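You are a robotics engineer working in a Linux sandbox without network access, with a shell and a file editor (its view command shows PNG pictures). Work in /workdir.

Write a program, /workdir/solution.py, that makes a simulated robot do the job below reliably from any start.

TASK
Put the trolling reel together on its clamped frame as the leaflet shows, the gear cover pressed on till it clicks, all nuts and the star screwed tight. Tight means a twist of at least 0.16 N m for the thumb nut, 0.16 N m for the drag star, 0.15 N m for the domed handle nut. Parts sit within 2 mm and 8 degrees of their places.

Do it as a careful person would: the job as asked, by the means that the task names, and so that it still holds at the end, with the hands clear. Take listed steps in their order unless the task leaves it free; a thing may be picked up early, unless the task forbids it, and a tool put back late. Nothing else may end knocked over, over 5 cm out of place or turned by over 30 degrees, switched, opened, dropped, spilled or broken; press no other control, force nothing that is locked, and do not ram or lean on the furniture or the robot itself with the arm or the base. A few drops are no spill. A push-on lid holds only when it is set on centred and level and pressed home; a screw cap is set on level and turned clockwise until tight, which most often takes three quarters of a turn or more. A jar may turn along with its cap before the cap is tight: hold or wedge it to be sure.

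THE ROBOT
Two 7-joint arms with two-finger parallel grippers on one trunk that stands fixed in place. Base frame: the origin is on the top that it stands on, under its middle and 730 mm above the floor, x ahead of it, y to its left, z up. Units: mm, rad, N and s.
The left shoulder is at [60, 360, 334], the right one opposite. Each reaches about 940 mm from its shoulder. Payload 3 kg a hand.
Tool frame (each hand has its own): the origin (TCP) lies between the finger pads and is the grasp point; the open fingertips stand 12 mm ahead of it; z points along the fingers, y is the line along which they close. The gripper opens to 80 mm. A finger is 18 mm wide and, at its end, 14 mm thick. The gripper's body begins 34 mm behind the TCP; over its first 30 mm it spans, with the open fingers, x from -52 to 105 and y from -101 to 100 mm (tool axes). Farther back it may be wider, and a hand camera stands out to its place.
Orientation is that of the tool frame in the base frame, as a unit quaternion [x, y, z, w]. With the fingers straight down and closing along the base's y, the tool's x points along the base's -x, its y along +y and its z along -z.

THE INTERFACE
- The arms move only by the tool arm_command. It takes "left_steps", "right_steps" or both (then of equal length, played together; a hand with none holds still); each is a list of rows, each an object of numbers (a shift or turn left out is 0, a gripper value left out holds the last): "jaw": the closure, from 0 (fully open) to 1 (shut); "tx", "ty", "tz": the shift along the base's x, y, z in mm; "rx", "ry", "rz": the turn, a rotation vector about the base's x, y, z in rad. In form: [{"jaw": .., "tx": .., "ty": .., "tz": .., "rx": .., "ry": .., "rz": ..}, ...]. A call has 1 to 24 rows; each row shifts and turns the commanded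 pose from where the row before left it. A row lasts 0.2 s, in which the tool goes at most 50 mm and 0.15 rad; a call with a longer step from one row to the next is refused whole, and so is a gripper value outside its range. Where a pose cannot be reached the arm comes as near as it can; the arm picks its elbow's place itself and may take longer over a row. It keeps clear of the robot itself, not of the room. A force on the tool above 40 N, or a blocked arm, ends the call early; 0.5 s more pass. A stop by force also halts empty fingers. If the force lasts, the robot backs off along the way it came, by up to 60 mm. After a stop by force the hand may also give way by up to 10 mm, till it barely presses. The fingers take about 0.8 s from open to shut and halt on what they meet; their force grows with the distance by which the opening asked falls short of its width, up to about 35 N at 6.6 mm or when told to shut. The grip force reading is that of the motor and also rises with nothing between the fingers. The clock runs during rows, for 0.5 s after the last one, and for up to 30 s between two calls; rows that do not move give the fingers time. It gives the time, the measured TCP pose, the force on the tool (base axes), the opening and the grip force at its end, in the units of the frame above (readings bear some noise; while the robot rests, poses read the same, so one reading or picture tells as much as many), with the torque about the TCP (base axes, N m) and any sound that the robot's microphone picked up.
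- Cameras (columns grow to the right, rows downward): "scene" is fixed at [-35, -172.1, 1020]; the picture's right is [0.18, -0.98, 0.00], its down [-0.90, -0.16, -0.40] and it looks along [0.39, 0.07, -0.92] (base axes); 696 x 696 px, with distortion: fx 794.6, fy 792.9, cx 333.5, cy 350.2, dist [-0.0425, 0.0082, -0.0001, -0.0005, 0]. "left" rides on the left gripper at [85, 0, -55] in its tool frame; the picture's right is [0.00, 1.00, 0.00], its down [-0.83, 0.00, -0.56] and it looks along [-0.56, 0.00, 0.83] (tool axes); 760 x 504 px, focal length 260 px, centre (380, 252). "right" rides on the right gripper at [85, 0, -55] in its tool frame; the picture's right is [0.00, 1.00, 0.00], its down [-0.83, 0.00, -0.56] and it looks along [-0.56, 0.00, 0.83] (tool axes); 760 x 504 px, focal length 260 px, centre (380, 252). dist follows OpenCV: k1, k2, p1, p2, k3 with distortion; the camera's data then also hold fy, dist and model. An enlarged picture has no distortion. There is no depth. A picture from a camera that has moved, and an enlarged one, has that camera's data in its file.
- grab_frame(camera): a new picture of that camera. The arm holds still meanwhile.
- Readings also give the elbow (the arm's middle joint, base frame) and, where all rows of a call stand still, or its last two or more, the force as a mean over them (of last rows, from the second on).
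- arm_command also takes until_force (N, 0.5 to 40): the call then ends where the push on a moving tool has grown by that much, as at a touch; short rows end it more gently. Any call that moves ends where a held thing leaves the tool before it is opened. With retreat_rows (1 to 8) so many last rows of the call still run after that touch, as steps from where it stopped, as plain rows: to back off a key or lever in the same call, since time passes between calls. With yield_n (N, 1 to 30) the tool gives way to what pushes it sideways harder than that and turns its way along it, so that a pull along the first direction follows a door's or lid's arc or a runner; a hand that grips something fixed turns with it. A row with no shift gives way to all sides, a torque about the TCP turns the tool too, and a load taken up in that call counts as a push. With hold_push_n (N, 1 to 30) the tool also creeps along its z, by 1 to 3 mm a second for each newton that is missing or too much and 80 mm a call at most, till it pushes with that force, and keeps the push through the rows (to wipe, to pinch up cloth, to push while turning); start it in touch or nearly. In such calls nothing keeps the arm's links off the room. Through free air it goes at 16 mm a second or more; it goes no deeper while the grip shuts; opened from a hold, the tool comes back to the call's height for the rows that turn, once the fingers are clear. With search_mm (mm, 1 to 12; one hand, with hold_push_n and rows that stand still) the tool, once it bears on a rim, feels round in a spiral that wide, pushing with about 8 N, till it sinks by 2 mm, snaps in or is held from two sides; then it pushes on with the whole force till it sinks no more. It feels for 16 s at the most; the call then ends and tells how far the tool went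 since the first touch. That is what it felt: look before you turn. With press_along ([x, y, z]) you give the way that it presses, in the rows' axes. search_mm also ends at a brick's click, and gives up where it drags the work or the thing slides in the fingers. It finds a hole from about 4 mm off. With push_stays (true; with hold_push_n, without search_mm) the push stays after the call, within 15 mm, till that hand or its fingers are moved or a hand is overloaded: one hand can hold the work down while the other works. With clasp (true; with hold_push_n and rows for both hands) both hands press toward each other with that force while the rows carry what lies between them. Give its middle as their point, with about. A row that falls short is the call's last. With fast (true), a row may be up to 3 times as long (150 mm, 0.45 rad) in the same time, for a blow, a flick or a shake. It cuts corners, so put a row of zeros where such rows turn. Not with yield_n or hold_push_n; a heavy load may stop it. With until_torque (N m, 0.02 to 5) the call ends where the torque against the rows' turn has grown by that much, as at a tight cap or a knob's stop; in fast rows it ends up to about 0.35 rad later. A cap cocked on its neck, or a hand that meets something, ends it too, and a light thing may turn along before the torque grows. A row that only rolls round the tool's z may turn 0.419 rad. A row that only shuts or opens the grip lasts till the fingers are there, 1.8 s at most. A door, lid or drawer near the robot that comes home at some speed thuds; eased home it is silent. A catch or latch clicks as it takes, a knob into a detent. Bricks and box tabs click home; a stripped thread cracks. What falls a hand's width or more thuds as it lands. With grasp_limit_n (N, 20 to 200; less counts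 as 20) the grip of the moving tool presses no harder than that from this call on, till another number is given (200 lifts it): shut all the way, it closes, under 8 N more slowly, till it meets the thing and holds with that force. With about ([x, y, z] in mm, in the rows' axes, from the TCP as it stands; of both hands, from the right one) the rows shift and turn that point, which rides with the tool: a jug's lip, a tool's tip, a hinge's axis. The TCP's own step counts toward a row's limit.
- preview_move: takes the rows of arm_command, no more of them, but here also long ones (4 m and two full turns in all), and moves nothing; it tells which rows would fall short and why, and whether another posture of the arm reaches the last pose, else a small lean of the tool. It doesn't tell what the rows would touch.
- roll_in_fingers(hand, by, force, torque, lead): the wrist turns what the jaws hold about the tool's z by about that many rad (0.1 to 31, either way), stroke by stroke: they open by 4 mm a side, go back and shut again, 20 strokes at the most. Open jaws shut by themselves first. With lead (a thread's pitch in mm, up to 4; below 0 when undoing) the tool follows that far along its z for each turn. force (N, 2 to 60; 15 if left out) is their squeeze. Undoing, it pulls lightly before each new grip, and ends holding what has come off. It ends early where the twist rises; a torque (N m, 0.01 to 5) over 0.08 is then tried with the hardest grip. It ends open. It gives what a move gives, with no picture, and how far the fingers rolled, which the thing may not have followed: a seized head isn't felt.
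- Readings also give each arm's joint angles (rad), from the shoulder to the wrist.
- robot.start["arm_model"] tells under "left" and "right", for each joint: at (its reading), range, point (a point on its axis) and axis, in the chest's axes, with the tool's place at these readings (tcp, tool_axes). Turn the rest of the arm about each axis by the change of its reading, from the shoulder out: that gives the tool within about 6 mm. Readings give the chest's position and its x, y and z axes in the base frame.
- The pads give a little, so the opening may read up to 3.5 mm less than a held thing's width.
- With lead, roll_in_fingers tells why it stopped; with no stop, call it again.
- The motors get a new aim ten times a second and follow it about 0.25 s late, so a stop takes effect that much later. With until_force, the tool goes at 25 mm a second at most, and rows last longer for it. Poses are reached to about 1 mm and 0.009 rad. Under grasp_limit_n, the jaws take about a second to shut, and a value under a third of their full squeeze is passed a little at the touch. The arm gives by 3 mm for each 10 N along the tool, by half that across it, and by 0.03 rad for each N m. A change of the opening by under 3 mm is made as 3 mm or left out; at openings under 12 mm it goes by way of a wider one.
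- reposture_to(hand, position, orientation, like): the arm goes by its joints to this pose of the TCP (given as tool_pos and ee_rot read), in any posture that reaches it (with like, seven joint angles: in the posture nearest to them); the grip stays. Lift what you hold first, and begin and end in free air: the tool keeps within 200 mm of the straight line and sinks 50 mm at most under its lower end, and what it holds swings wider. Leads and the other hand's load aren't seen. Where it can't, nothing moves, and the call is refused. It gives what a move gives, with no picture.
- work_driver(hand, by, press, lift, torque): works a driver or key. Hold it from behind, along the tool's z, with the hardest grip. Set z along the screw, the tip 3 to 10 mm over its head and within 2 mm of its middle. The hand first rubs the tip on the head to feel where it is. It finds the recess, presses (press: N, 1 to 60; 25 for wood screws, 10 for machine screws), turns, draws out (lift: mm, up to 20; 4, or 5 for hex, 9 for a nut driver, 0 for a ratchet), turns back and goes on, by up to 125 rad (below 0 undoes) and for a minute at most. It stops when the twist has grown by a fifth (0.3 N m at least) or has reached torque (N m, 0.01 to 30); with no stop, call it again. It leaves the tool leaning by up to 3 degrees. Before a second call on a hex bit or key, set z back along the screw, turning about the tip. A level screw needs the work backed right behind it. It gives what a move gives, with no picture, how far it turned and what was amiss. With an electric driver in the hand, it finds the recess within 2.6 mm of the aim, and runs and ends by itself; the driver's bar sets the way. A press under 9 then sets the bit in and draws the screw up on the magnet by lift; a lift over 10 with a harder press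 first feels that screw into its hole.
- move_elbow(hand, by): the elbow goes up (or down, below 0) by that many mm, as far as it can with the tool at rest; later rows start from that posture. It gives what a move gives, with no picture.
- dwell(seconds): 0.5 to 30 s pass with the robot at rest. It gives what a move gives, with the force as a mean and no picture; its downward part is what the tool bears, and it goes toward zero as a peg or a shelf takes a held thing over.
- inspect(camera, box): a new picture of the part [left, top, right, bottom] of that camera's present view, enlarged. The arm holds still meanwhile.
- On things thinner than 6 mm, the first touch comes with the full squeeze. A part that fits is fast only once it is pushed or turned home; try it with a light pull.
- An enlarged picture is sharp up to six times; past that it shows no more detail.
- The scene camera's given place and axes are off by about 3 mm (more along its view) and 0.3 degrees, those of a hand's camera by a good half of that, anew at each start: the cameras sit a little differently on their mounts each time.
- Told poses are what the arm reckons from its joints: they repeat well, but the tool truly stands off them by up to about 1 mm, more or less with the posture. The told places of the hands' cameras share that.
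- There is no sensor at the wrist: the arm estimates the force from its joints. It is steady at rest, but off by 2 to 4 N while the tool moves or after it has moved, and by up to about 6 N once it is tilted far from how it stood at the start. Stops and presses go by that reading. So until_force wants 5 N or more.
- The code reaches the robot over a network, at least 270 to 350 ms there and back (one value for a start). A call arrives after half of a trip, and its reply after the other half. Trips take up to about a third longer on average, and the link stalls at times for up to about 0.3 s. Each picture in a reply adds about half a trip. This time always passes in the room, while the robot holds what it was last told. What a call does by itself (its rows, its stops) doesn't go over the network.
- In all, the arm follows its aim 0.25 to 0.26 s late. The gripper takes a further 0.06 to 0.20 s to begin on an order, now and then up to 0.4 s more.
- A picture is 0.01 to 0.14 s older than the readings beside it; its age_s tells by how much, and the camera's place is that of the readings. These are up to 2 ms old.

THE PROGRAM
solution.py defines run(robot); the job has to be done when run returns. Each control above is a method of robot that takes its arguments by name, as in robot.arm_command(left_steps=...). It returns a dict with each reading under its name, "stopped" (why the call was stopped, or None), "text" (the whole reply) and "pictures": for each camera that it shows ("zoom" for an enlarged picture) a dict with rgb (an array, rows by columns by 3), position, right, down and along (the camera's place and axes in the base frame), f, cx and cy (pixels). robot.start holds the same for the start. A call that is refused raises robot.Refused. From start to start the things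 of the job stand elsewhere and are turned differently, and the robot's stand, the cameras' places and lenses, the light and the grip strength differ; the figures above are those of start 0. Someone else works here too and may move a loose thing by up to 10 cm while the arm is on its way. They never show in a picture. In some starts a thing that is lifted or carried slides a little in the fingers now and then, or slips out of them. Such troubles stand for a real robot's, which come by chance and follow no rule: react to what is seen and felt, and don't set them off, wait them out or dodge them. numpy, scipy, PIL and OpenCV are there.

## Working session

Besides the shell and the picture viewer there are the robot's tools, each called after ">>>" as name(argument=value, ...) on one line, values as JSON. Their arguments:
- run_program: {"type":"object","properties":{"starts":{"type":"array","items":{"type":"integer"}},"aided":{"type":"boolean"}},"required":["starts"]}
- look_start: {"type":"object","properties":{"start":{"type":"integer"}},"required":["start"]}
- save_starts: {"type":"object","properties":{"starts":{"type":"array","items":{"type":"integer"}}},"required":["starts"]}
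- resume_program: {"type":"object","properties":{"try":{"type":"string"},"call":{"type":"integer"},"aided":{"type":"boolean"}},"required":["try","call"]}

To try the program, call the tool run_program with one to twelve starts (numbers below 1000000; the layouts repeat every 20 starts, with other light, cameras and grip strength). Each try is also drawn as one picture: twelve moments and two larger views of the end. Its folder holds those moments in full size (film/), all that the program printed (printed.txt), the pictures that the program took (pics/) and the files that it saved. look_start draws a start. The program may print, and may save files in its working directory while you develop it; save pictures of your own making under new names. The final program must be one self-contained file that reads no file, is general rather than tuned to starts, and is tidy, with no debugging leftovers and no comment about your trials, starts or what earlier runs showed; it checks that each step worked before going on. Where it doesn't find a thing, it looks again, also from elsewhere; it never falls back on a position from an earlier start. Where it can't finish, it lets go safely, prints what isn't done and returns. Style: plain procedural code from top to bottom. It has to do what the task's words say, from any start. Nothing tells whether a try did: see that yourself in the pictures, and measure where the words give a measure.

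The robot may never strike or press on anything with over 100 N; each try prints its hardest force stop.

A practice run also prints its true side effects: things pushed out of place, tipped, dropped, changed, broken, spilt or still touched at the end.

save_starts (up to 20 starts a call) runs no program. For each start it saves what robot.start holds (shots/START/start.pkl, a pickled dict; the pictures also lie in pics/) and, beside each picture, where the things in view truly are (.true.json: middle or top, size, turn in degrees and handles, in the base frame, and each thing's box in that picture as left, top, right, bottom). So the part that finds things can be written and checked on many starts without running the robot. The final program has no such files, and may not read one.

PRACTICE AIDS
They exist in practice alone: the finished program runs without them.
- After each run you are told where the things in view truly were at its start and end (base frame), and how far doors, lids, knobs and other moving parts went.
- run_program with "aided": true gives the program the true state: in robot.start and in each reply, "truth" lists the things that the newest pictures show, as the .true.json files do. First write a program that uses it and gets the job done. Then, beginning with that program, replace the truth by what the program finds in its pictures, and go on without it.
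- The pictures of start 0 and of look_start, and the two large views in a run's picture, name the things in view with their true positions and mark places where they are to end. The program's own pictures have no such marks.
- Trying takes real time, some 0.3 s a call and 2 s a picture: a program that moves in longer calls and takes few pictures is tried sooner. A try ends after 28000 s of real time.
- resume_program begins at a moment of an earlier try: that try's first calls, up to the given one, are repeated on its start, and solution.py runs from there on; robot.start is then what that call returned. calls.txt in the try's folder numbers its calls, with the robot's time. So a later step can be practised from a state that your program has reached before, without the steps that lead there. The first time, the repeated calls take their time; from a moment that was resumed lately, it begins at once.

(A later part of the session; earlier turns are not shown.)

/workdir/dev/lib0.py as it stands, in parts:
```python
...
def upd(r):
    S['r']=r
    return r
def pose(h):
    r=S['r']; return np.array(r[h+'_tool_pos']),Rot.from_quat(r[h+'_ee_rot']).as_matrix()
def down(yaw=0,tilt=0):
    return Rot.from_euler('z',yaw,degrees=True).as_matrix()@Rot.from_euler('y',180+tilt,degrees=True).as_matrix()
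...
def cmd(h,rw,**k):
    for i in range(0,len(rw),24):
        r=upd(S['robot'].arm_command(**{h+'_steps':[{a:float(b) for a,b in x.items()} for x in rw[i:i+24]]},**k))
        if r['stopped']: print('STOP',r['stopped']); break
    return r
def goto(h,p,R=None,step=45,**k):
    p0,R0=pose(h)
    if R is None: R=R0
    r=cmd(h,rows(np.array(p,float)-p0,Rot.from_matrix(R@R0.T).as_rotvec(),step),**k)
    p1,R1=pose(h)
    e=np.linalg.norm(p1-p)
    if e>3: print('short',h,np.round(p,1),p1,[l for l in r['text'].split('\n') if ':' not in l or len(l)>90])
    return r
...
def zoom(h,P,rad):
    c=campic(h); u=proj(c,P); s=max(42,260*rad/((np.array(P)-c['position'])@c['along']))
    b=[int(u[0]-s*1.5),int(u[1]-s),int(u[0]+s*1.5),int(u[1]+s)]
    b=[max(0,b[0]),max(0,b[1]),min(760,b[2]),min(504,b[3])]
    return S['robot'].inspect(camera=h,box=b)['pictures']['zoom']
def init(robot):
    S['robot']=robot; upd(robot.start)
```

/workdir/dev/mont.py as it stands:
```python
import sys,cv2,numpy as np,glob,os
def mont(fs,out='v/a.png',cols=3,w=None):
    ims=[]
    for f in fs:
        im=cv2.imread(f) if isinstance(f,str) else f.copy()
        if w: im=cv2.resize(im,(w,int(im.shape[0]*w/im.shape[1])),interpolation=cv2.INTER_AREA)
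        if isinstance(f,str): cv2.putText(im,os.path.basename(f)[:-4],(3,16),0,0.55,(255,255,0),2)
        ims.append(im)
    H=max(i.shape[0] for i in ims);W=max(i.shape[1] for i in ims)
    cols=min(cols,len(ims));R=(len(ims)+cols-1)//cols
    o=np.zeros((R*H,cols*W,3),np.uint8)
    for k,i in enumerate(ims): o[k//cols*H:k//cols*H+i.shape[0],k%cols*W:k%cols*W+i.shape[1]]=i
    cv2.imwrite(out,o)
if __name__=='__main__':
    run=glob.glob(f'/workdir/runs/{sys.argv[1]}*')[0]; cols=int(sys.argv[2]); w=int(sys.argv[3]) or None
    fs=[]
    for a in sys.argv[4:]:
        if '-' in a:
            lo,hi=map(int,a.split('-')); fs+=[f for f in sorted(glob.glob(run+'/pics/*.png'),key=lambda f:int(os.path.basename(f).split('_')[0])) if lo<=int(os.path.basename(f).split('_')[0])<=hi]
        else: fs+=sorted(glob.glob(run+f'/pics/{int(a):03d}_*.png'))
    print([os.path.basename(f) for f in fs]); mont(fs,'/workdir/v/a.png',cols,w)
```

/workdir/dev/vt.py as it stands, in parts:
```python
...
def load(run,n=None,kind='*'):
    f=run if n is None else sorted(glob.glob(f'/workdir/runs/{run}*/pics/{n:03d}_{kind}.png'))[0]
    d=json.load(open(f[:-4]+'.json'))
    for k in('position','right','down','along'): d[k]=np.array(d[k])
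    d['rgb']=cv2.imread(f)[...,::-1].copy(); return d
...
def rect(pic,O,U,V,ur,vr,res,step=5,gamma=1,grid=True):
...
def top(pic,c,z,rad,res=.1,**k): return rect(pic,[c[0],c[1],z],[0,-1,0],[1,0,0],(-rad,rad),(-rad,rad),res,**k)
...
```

View /workdir/v/a.png

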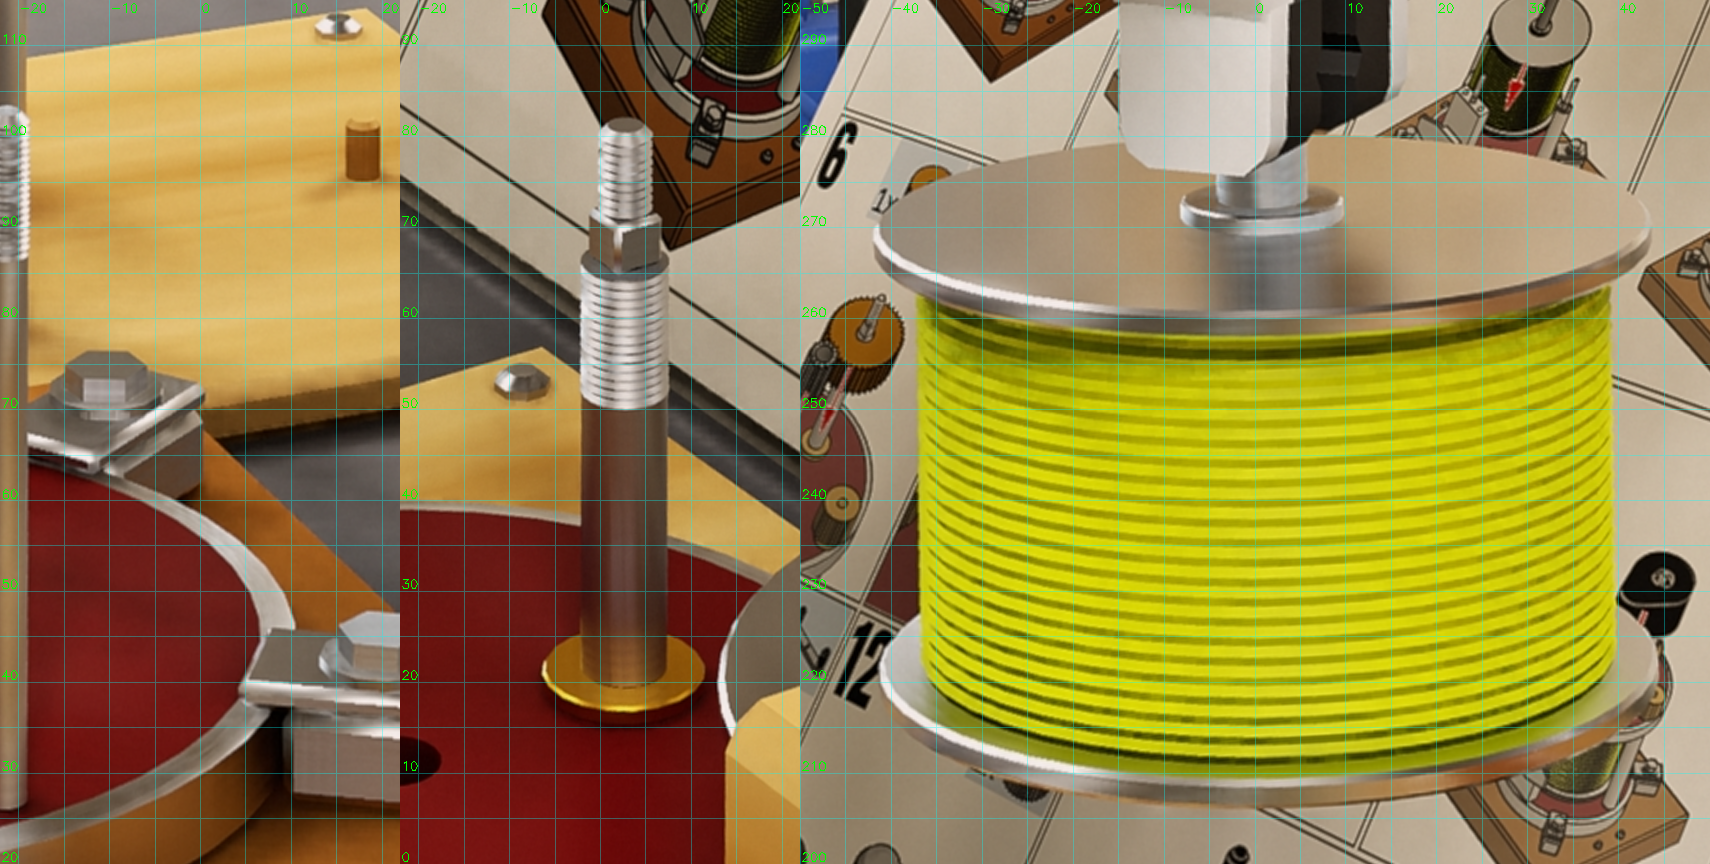

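```bash
cd /workdir; python3 - <<'E'
import sys;sys.path.insert(0,'dev')
from vt import *
ims=[top(load('003',18),(340,-25),26,75,.17),top(load('003',39),(445,-197),16,75,.17)]
r2=[top(load('003',22),(468,-7),24,40,.136,gamma=.4),top(load('003',32),(330,-260),24,30,.102),top(load('003',33),(330,-347),24,25,.085)]
a=np.hstack(ims);b=np.hstack([i[:588,:588] for i in r2]);W=min(a.shape[1],b.shape[1])
cv2.imwrite('v/a.png',np.vstack([a[:,:W],b[:,:W]]))
E
```

```text
(no output)
```

View /workdir/v/a.png

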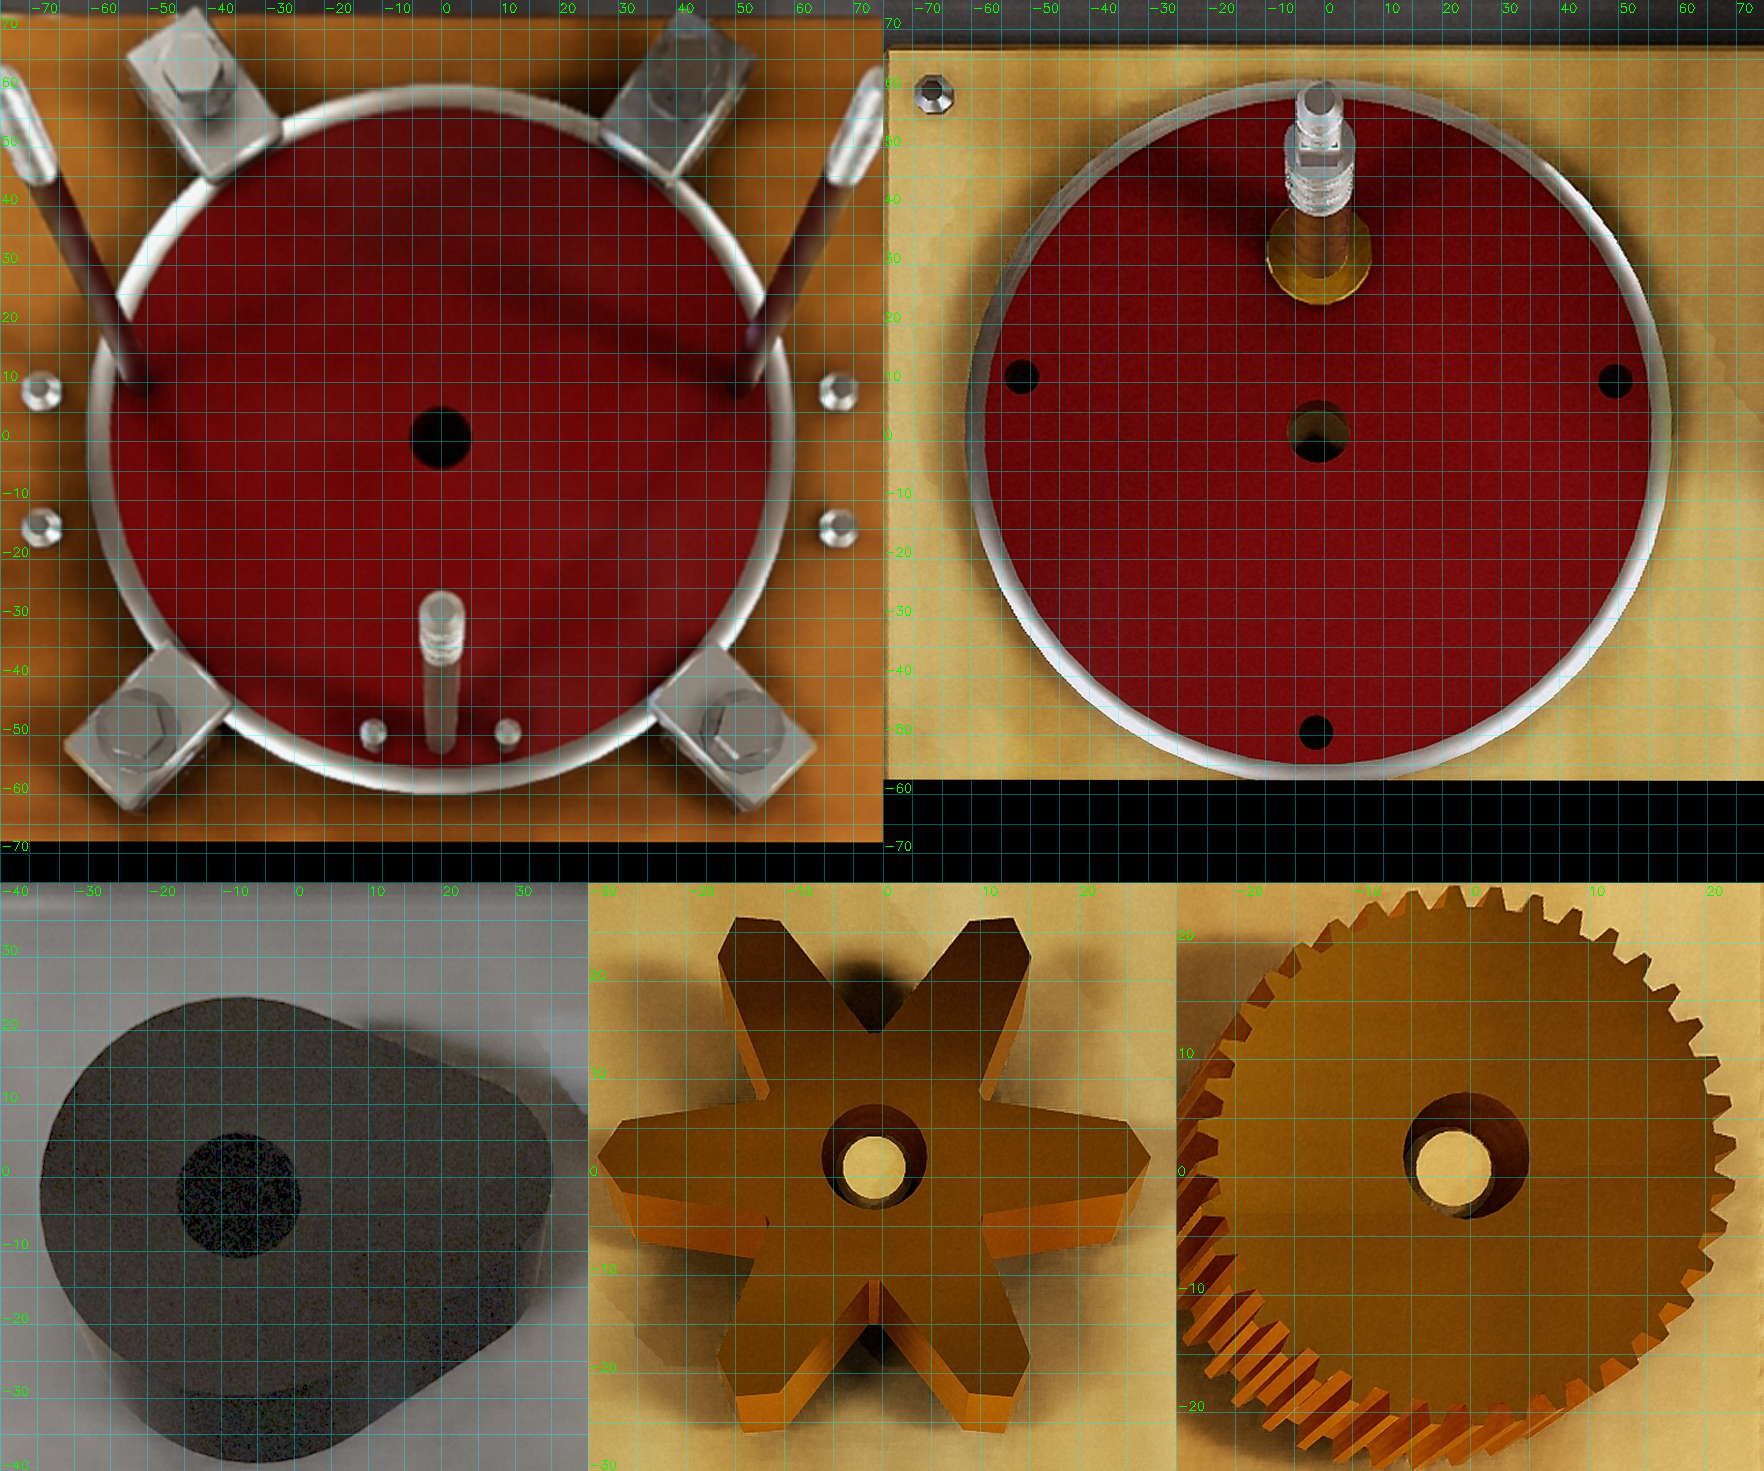

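```bash
cd /workdir
cat > dev/e3.py <<'E'
def run(robot):
    init(robot)
    h='left'
    F=[482,148,36]
    goto(h,[520,148,170],down(0));zoom(h,F,50)
    goto(h,[440,190,130],down(-49));zoom(h,F,50)
    goto(h,[440,110,130],down(41));zoom(h,F,50)
    goto(h,[430,200,170],down(0));goto(h,[330,100,260],down(0));robot.grab_frame(camera=h)
    goto(h,[330,-45,260],down(0));robot.grab_frame(camera=h)
    goto(h,[310,-47,150],down(0));zoom(h,[239,-47,10],45)
    goto(h,[225,-47,120],down(0));zoom(h,[239,-47,10],45)
    goto(h,[260,0,220],down(0));robot.grab_frame(camera=h)
    goto(h,[260,100,220],down(-120));robot.grab_frame(camera=h)
    goto(h,[260,0,220],down(-150));robot.grab_frame(camera=h)
    goto(h,[380,100,220],down(0))
    for k in range(3):
        r=cmd(h,[dict(tz=0)]);print('still',pose(h)[0],r['left_ee_rot'],r['clock'])
    for k in range(6):
        r=cmd(h,[dict(tx=0.3)]);print('small',pose(h)[0],r['clock'])
    for k in range(3):
        r=cmd(h,[dict(tx=45)]*2);a=pose(h)[0];r=upd(robot.dwell(seconds=0.5));b=pose(h)[0];r=upd(robot.dwell(seconds=1));print('fwd',a,b,pose(h)[0],r['left_ee_rot'],r['left_ft_force'])
        r=cmd(h,[dict(tx=-45)]*2);a=pose(h)[0];r=upd(robot.dwell(seconds=0.5));b=pose(h)[0];r=upd(robot.dwell(seconds=1));print('back',a,b,pose(h)[0],r['left_ee_rot'],r['left_ft_force'])
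    for k in range(2):
        r=cmd(h,[dict(tz=-20)]*2);print('dn',pose(h)[0],r['left_ft_force'])
        r=cmd(h,[dict(tz=20)]*2);print('up',pose(h)[0],r['left_ft_force'])
    print(r['text']);print(r.keys())
    print(robot.preview_move(left_steps=[dict(tx=-300,ty=200,tz=-200)]))
    print(robot.preview_move(left_steps=[dict(tx=-100,ty=0,tz=-200)]))
    goto(h,[400,250,300])
    h='right'
    goto(h,[400,-350,300],down(0));robot.grab_frame(camera=h)
    goto(h,[400,-200,300],down(0));robot.grab_frame(camera=h)
E
cat dev/lib0.py dev/e3.py > solution.py
```

```text
(no output)
```

>>> run_program(starts=[1])

```text
start 1: the program ran to its end; ended at 82 s after 60 calls; force stops 0; side effects: none; picture: runs/005_start1/film.png
truly, at the start (base frame, mm): reel pillar middle [415.0, 100.0, 36.0], turned -90.0 degrees; reel pillar middle [415.0, 165.0, 36.0], turned -90.0 degrees; reel foot middle [482.0, 148.0, 36.0], turned -49.0 degrees; wound reel spool middle [450.0, -330.0, 56.0], turned -90.0 degrees; reel head plate middle [440.0, -186.0, 43.0], turned -83.0 degrees; small pinion middle [489.0, 227.0, 7.0], turned 89.0 degrees; main gear middle [330.0, -347.0, 19.0], turned -90.0 degrees; black drag washer middle [350.0, 100.0, 19.0], turned -90.0 degrees; steel washer middle [374.0, 161.0, 9.0], turned -89.0 degrees; white spacer sleeve middle [275.0, -269.0, 16.0], turned 80.0 degrees; reel handle middle [239.0, -47.0, 15.0], turned -88.0 degrees; thumb nut middle [256.0, 151.0, 15.0], turned -130.0 degrees; thumb nut middle [207.0, 240.0, 7.0], turned -47.0 degrees; thumb nut middle [170.0, 59.0, 7.0], turned -86.0 degrees; gear cover middle [119.0, -97.0, 12.0], turned 79.0 degrees; drag star middle [330.0, -260.0, 19.0], turned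 -90.0 degrees
truly, at the end (base frame, mm): reel pillar middle [415.0, 100.0, 36.0], turned -90.0 degrees; reel pillar middle [415.0, 165.0, 36.0], turned -90.0 degrees; reel foot middle [482.0, 148.0, 36.0], turned -49.0 degrees; wound reel spool middle [450.0, -330.0, 56.0], turned -90.0 degrees; reel head plate middle [440.0, -186.0, 43.0], turned -83.0 degrees; small pinion middle [489.0, 227.0, 7.0], turned 89.0 degrees; main gear middle [330.0, -347.0, 19.0], turned -90.0 degrees; black drag washer middle [350.0, 100.0, 19.0], turned -90.0 degrees; steel washer middle [374.0, 161.0, 9.0], turned -89.0 degrees; white spacer sleeve middle [275.0, -269.0, 16.0], turned 80.0 degrees; reel handle middle [239.0, -47.0, 15.0], turned -88.0 degrees; thumb nut middle [256.0, 151.0, 15.0], turned -130.0 degrees; thumb nut middle [207.0, 240.0, 7.0], turned -47.0 degrees; thumb nut middle [170.0, 59.0, 7.0], turned -86.0 degrees; gear cover middle [119.0, -97.0, 12.0], turned 79.0 degrees; drag star middle [330.0, -260.0, 19.0], turned -90.0 degrees
3] 40.1
small [381.1 100.7 220.3] 41.0
fwd [470.  100.9 221. ] [470.  101.1 220.8] [470.  101.1 220.9] [0.002, 1.0, -0.001, 0.0] [-0.4, 0.0, 0.5]
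back [380.7 100.7 219.8] [380.7 100.8 219.9] [380.7 100.8 219.9] [0.002, 1.0, -0.001, 0.0] [-0.9, 1.9, -0.1]
fwd [470.  100.7 220.8] [470.1 100.7 220.7] [470.1 100.7 220.7] [0.002, 1.0, -0.001, 0.0] [-0.8, 1.3, 0.7]
back [380.7 100.8 220.7] [380.4 100.9 220.5] [380.4 100.9 220.5] [0.002, 1.0, -0.001, 0.0] [-0.6, -0.4, -0.6]
fwd [471.  101.2 220.6] [470.5 101.1 220.9] [470.5 101.1 220.8] [0.003, 1.0, -0.001, 0.0] [0.0, 1.3, 0.0]
back [380.9 100.6 219.6] [380.9 100.6 219.8] [380.9 100.6 219.7] [0.003, 1.0, -0.001, 0.0] [-0.1, 0.9, 0.6]
dn [381.1 100.7 180.1] [0.4, 1.4, 0.5]
up [381.3 101.1 220.5] [1.1, 0.7, 1.6]
dn [381.3 100.9 180.1] [0.1, 0.8, 1.8]
up [381.4 101.  220.3] [-2.0, 0.9, 1.2]
clock: 74.4
left_tool_pos: [381.4, 101.0, 220.3]
left_ee_rot: [0.002, 1.0, -0.001, 0.0]
left_ft_force: [-2.0, 0.9, 1.2]
left_torque: [-0.23, -0.16, -0.1]
left_grip_width: 79.9
left_grip_force: 0.1
left_joint angles: [0.714, -0.229, -0.037, 2.648, -0.01, 0.721, 0.681]
left_elbow: [68.0, 357.2, 661.0]
right_tool_pos: [521.5, -463.6, 331.6]
right_ee_rot: [0.0, 1.0, 0.001, -0.001]
right_ft_force: [-0.9, -0.2, 0.0]
right_torque: [0.09, -0.39, -0.07]
right_grip_width: 79.9
right_grip_force: 0.0
right_joint angles: [-0.23, -0.22, 0.009, 2.316, 0.003, 1.045, -0.223]
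right_elbow: [71.9, -362.1, 659.9]
left joints allow a turn about the tool's z of: [5.061, -1.396]
chest position: [-0.1, 0.1, 334.1]
chest axes: [[1.0, 0.0, 0.0], [0.0, 1.0, 0.0], [0.0, 0.0, 1.0]]
dict_keys(['stopped', 'text', 'clock', 'left_tool_pos', 'left_ee_rot', 'left_ft_force', 'left_torque', 'left_grip_width', 'left_grip_force', 'left_joint angles', 'left_elbow', 'right_tool_pos', 'right_ee_rot', 'right_ft_force', 'right_torque', 'right_grip_width', 'right_grip_force', 'right_joint angles', 'right_elbow', "left joints allow a turn about the tool's z of", 'chest position', 'chest axes', 'pictures'])
{'stopped': None, 'text': 'left hand would fall short: row 1 (row 1: joint 4 at its end (1 is at the shoulder); short by 238.0 mm and 0.0 rad; no clear posture reaches the last pose from here)', 'left hand would fall short': 'row 1 (row 1: joint 4 at its end (1 is at the shoulder); short by 238.0 mm and 0.0 rad; no clear posture reaches the last pose from here)', 'pictures': {}}
{'stopped': None, 'text': 'every row is in reach', 'every row is in reach': '', 'pictures': {}}
```

```bash
cd /workdir; head -c 3000 runs/005_start1/printed.txt; python3 dev/mont.py 005 3 620 1-60
```

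```text
still [379.8 101.1 220.4] [0.002, 1.0, -0.001, 0.0] 33.2
still [379.8 101.1 220.4] [0.002, 1.0, -0.001, 0.0] 34.2
still [379.8 101.1 220.4] [0.002, 1.0, -0.001, 0.0] 35.2
small [379.8 101.1 220.4] 36.1
small [380.6 100.9 220.2] 37.1
small [380.5 100.9 220.2] 38.1
small [380.5 100.9 220.2] 39.1
small [380.8 100.8 220.3] 40.1
small [381.1 100.7 220.3] 41.0
fwd [470.  100.9 221. ] [470.  101.1 220.8] [470.  101.1 220.9] [0.002, 1.0, -0.001, 0.0] [-0.4, 0.0, 0.5]
back [380.7 100.7 219.8] [380.7 100.8 219.9] [380.7 100.8 219.9] [0.002, 1.0, -0.001, 0.0] [-0.9, 1.9, -0.1]
fwd [470.  100.7 220.8] [470.1 100.7 220.7] [470.1 100.7 220.7] [0.002, 1.0, -0.001, 0.0] [-0.8, 1.3, 0.7]
back [380.7 100.8 220.7] [380.4 100.9 220.5] [380.4 100.9 220.5] [0.002, 1.0, -0.001, 0.0] [-0.6, -0.4, -0.6]
fwd [471.  101.2 220.6] [470.5 101.1 220.9] [470.5 101.1 220.8] [0.003, 1.0, -0.001, 0.0] [0.0, 1.3, 0.0]
back [380.9 100.6 219.6] [380.9 100.6 219.8] [380.9 100.6 219.7] [0.003, 1.0, -0.001, 0.0] [-0.1, 0.9, 0.6]
dn [381.1 100.7 180.1] [0.4, 1.4, 0.5]
up [381.3 101.1 220.5] [1.1, 0.7, 1.6]
dn [381.3 100.9 180.1] [0.1, 0.8, 1.8]
up [381.4 101.  220.3] [-2.0, 0.9, 1.2]
clock: 74.4
left_tool_pos: [381.4, 101.0, 220.3]
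left_ee_rot: [0.002, 1.0, -0.001, 0.0]
left_ft_force: [-2.0, 0.9, 1.2]
left_torque: [-0.23, -0.16, -0.1]
left_grip_width: 79.9
left_grip_force: 0.1
left_joint angles: [0.714, -0.229, -0.037, 2.648, -0.01, 0.721, 0.681]
left_elbow: [68.0, 357.2, 661.0]
right_tool_pos: [521.5, -463.6, 331.6]
right_ee_rot: [0.0, 1.0, 0.001, -0.001]
right_ft_force: [-0.9, -0.2, 0.0]
right_torque: [0.09, -0.39, -0.07]
right_grip_width: 79.9
right_grip_force: 0.0
right_joint angles: [-0.23, -0.22, 0.009, 2.316, 0.003, 1.045, -0.223]
right_elbow: [71.9, -362.1, 659.9]
left joints allow a turn about the tool's z of: [5.061, -1.396]
chest position: [-0.1, 0.1, 334.1]
chest axes: [[1.0, 0.0, 0.0], [0.0, 1.0, 0.0], [0.0, 0.0, 1.0]]
dict_keys(['stopped', 'text', 'clock', 'left_tool_pos', 'left_ee_rot', 'left_ft_force', 'left_torque', 'left_grip_width', 'left_grip_force', 'left_joint angles', 'left_elbow', 'right_tool_pos', 'right_ee_rot', 'right_ft_force', 'right_torque', 'right_grip_width', 'right_grip_force', 'right_joint angles', 'right_elbow', "left joints allow a turn about the tool's z of", 'chest position', 'chest axes', 'pictures'])
{'stopped': None, 'text': 'left hand would fall short: row 1 (row 1: joint 4 at its end (1 is at the shoulder); short by 238.0 mm and 0.0 rad; no clear posture reaches the last pose from here)', 'left hand would fall short': 'row 1 (row 1: joint 4 at its end (1 is at the shoulder); short by 238.0 mm and 0.0 rad; no clear posture reaches the last pose from here)', 'pictures': {}}
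{'stopped': None, 'text': 'every row is in reach', 'every row is in reach': '', 'pictures': {}}
['002_zoom.png', '004_zoom.png', '007_zoom.png', '010_left.png', '013_left.png', '015_zoom.png', '017_zoom.png', '020_left.png', '022_left.png', '025_left.png']
```

View /workdir/v/a.png

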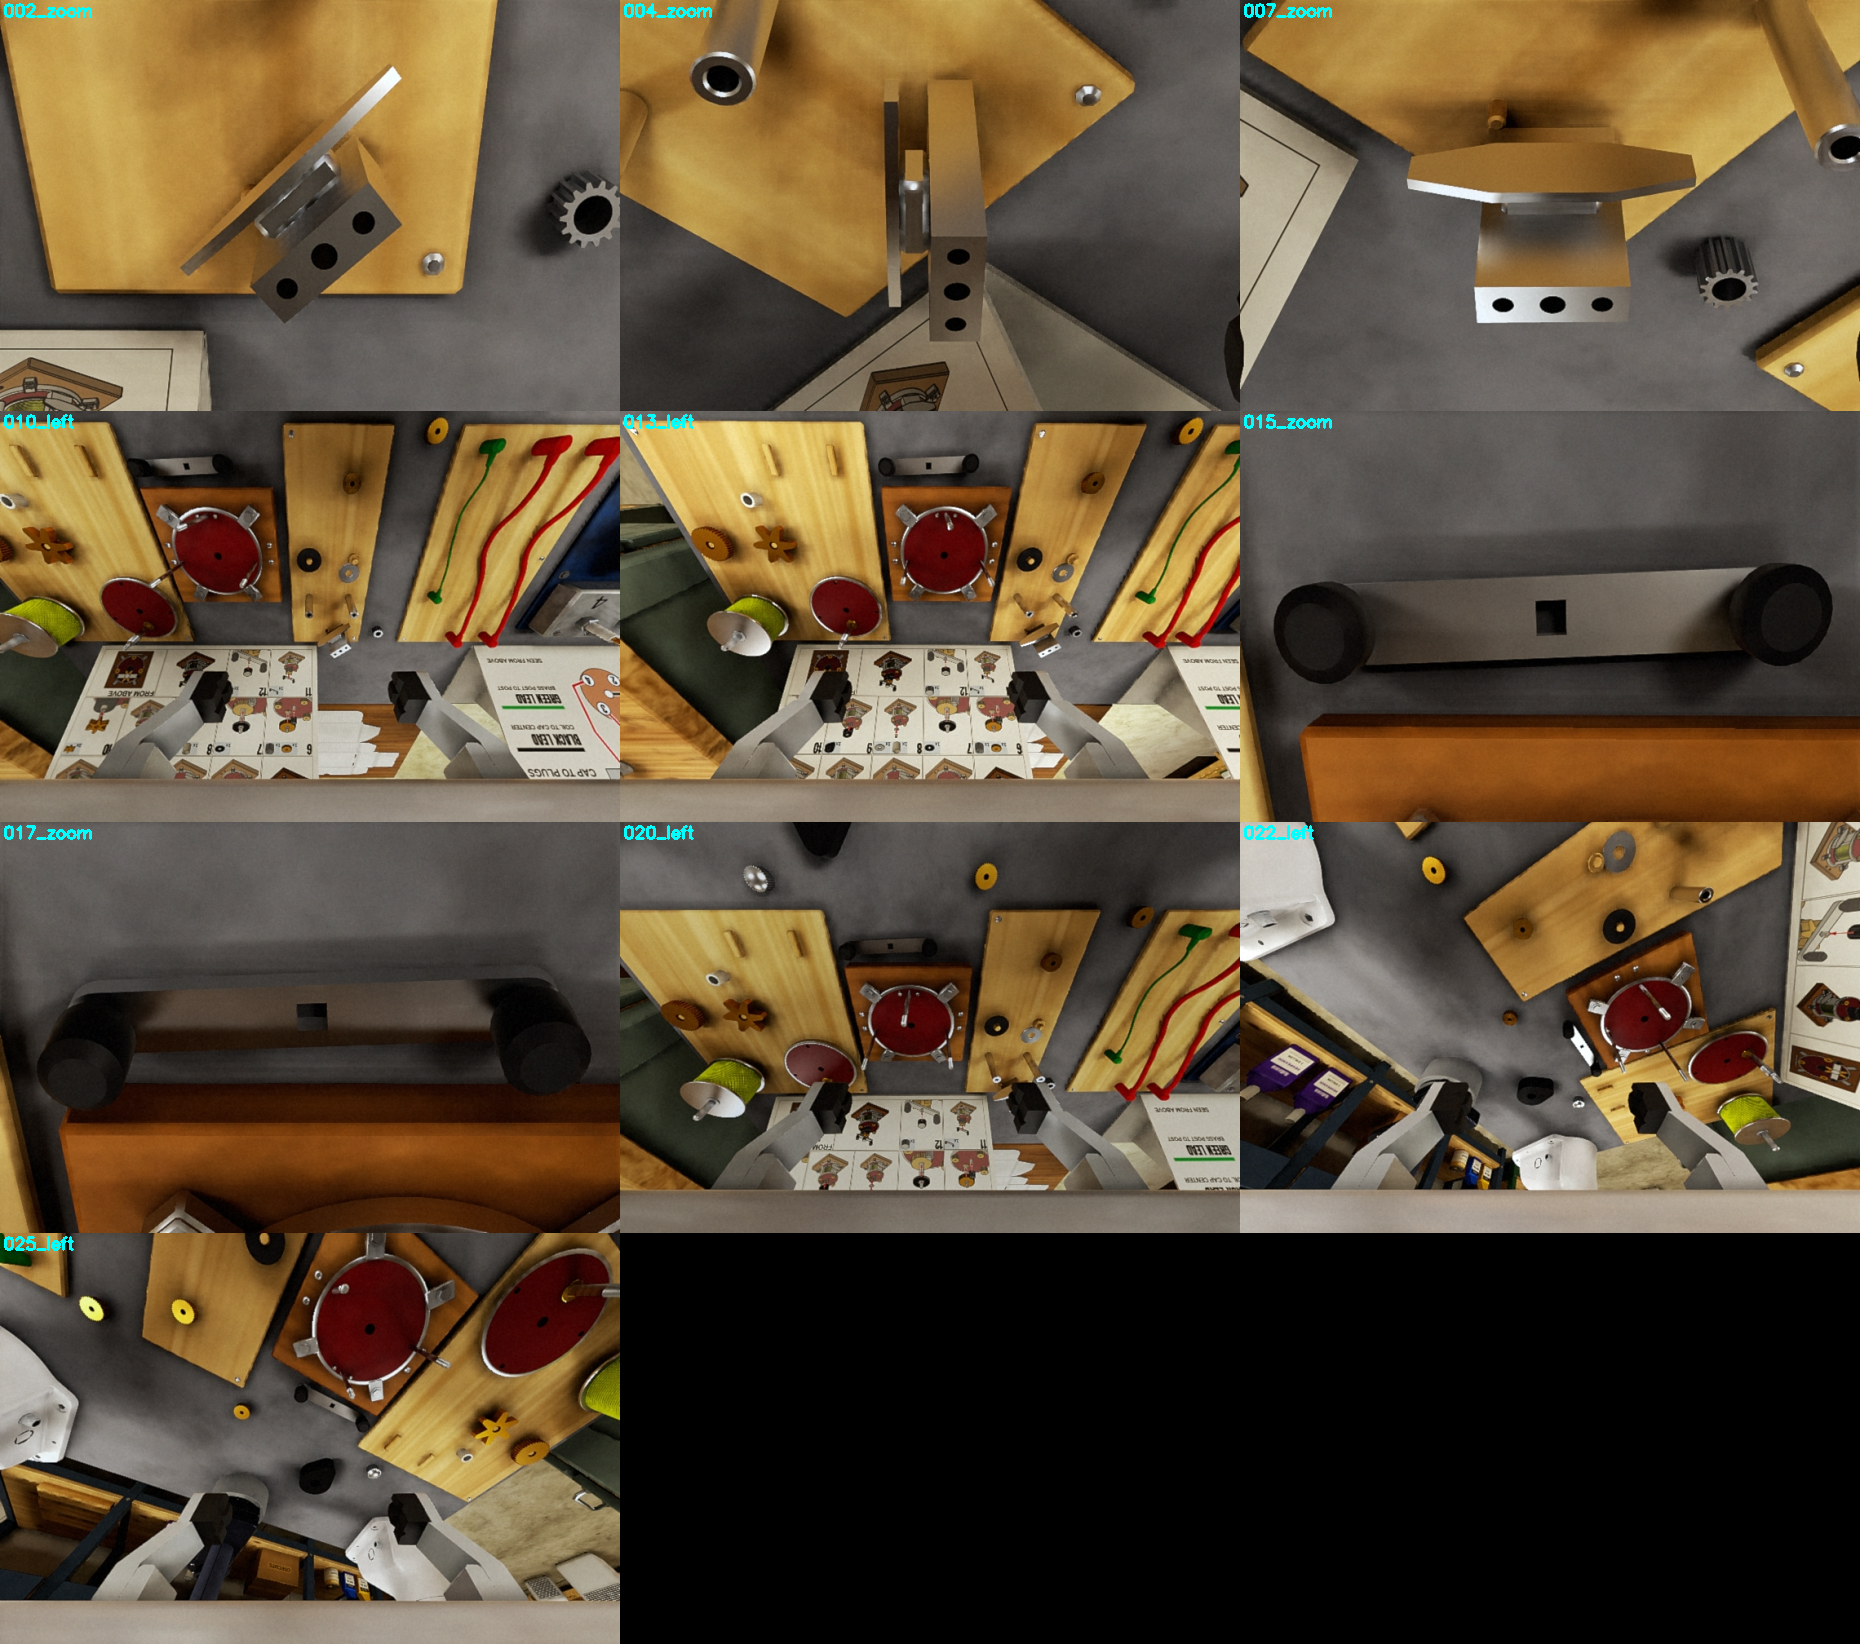

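```bash
cd /workdir; python3 - <<'E'
import sys;sys.path.insert(0,'dev')
from vt import *
a=np.radians(-49);U=np.array([np.cos(a),np.sin(a),0]);V=np.array([-np.sin(a),np.cos(a),0]);Z=np.array([0,0,1.])
O=np.array([482,148,0.])
p2,p4,p7=load('005',2),load('005',4),load('005',7)
r1=[rect(p2,O+64*Z,U,V,(-40,40),(-20,20),.1,gamma=.8),rect(p2,O+42*Z,U,V,(-40,40),(-20,20),.1,gamma=.8)]
r2=[rect(p7,O-11*V,U,Z,(-40,40),(15,55),.1),rect(load('005',15),[239,-47,5],[np.cos(np.radians(-88)),np.sin(np.radians(-88)),0],[1,0.035,0],(-64,64),(-32,32),.16,gamma=.6)]
b=load('005',17)
r3=[rect(b,[239,-47,30],[np.cos(np.radians(-88)),np.sin(np.radians(-88)),0],[1,0.035,0],(-64,64),(-32,32),.16,gamma=.5),rect(b,[239,-47,5],[np.cos(np.radians(-88)),np.sin(np.radians(-88)),0],[1,0.035,0],(-64,64),(-32,32),.16,gamma=.5)]
cv2.imwrite('v/a.png',np.vstack([np.hstack(r1),np.hstack(r2),np.hstack(r3)]))
# surroundings: mosaic of scene pictures on the table plane
ims=[]
for s,z in ((17,8),(14,8)):
    p=load(f'shots/{s}/pics/000_scene.png');ims.append(rect(p,[0,0,z],[0,-1,0],[1,0,0],(-450,500),(-150,800),1.0,step=50))
cv2.imwrite('v/b.png',np.hstack(ims))
E
```

```text
(no output)
```

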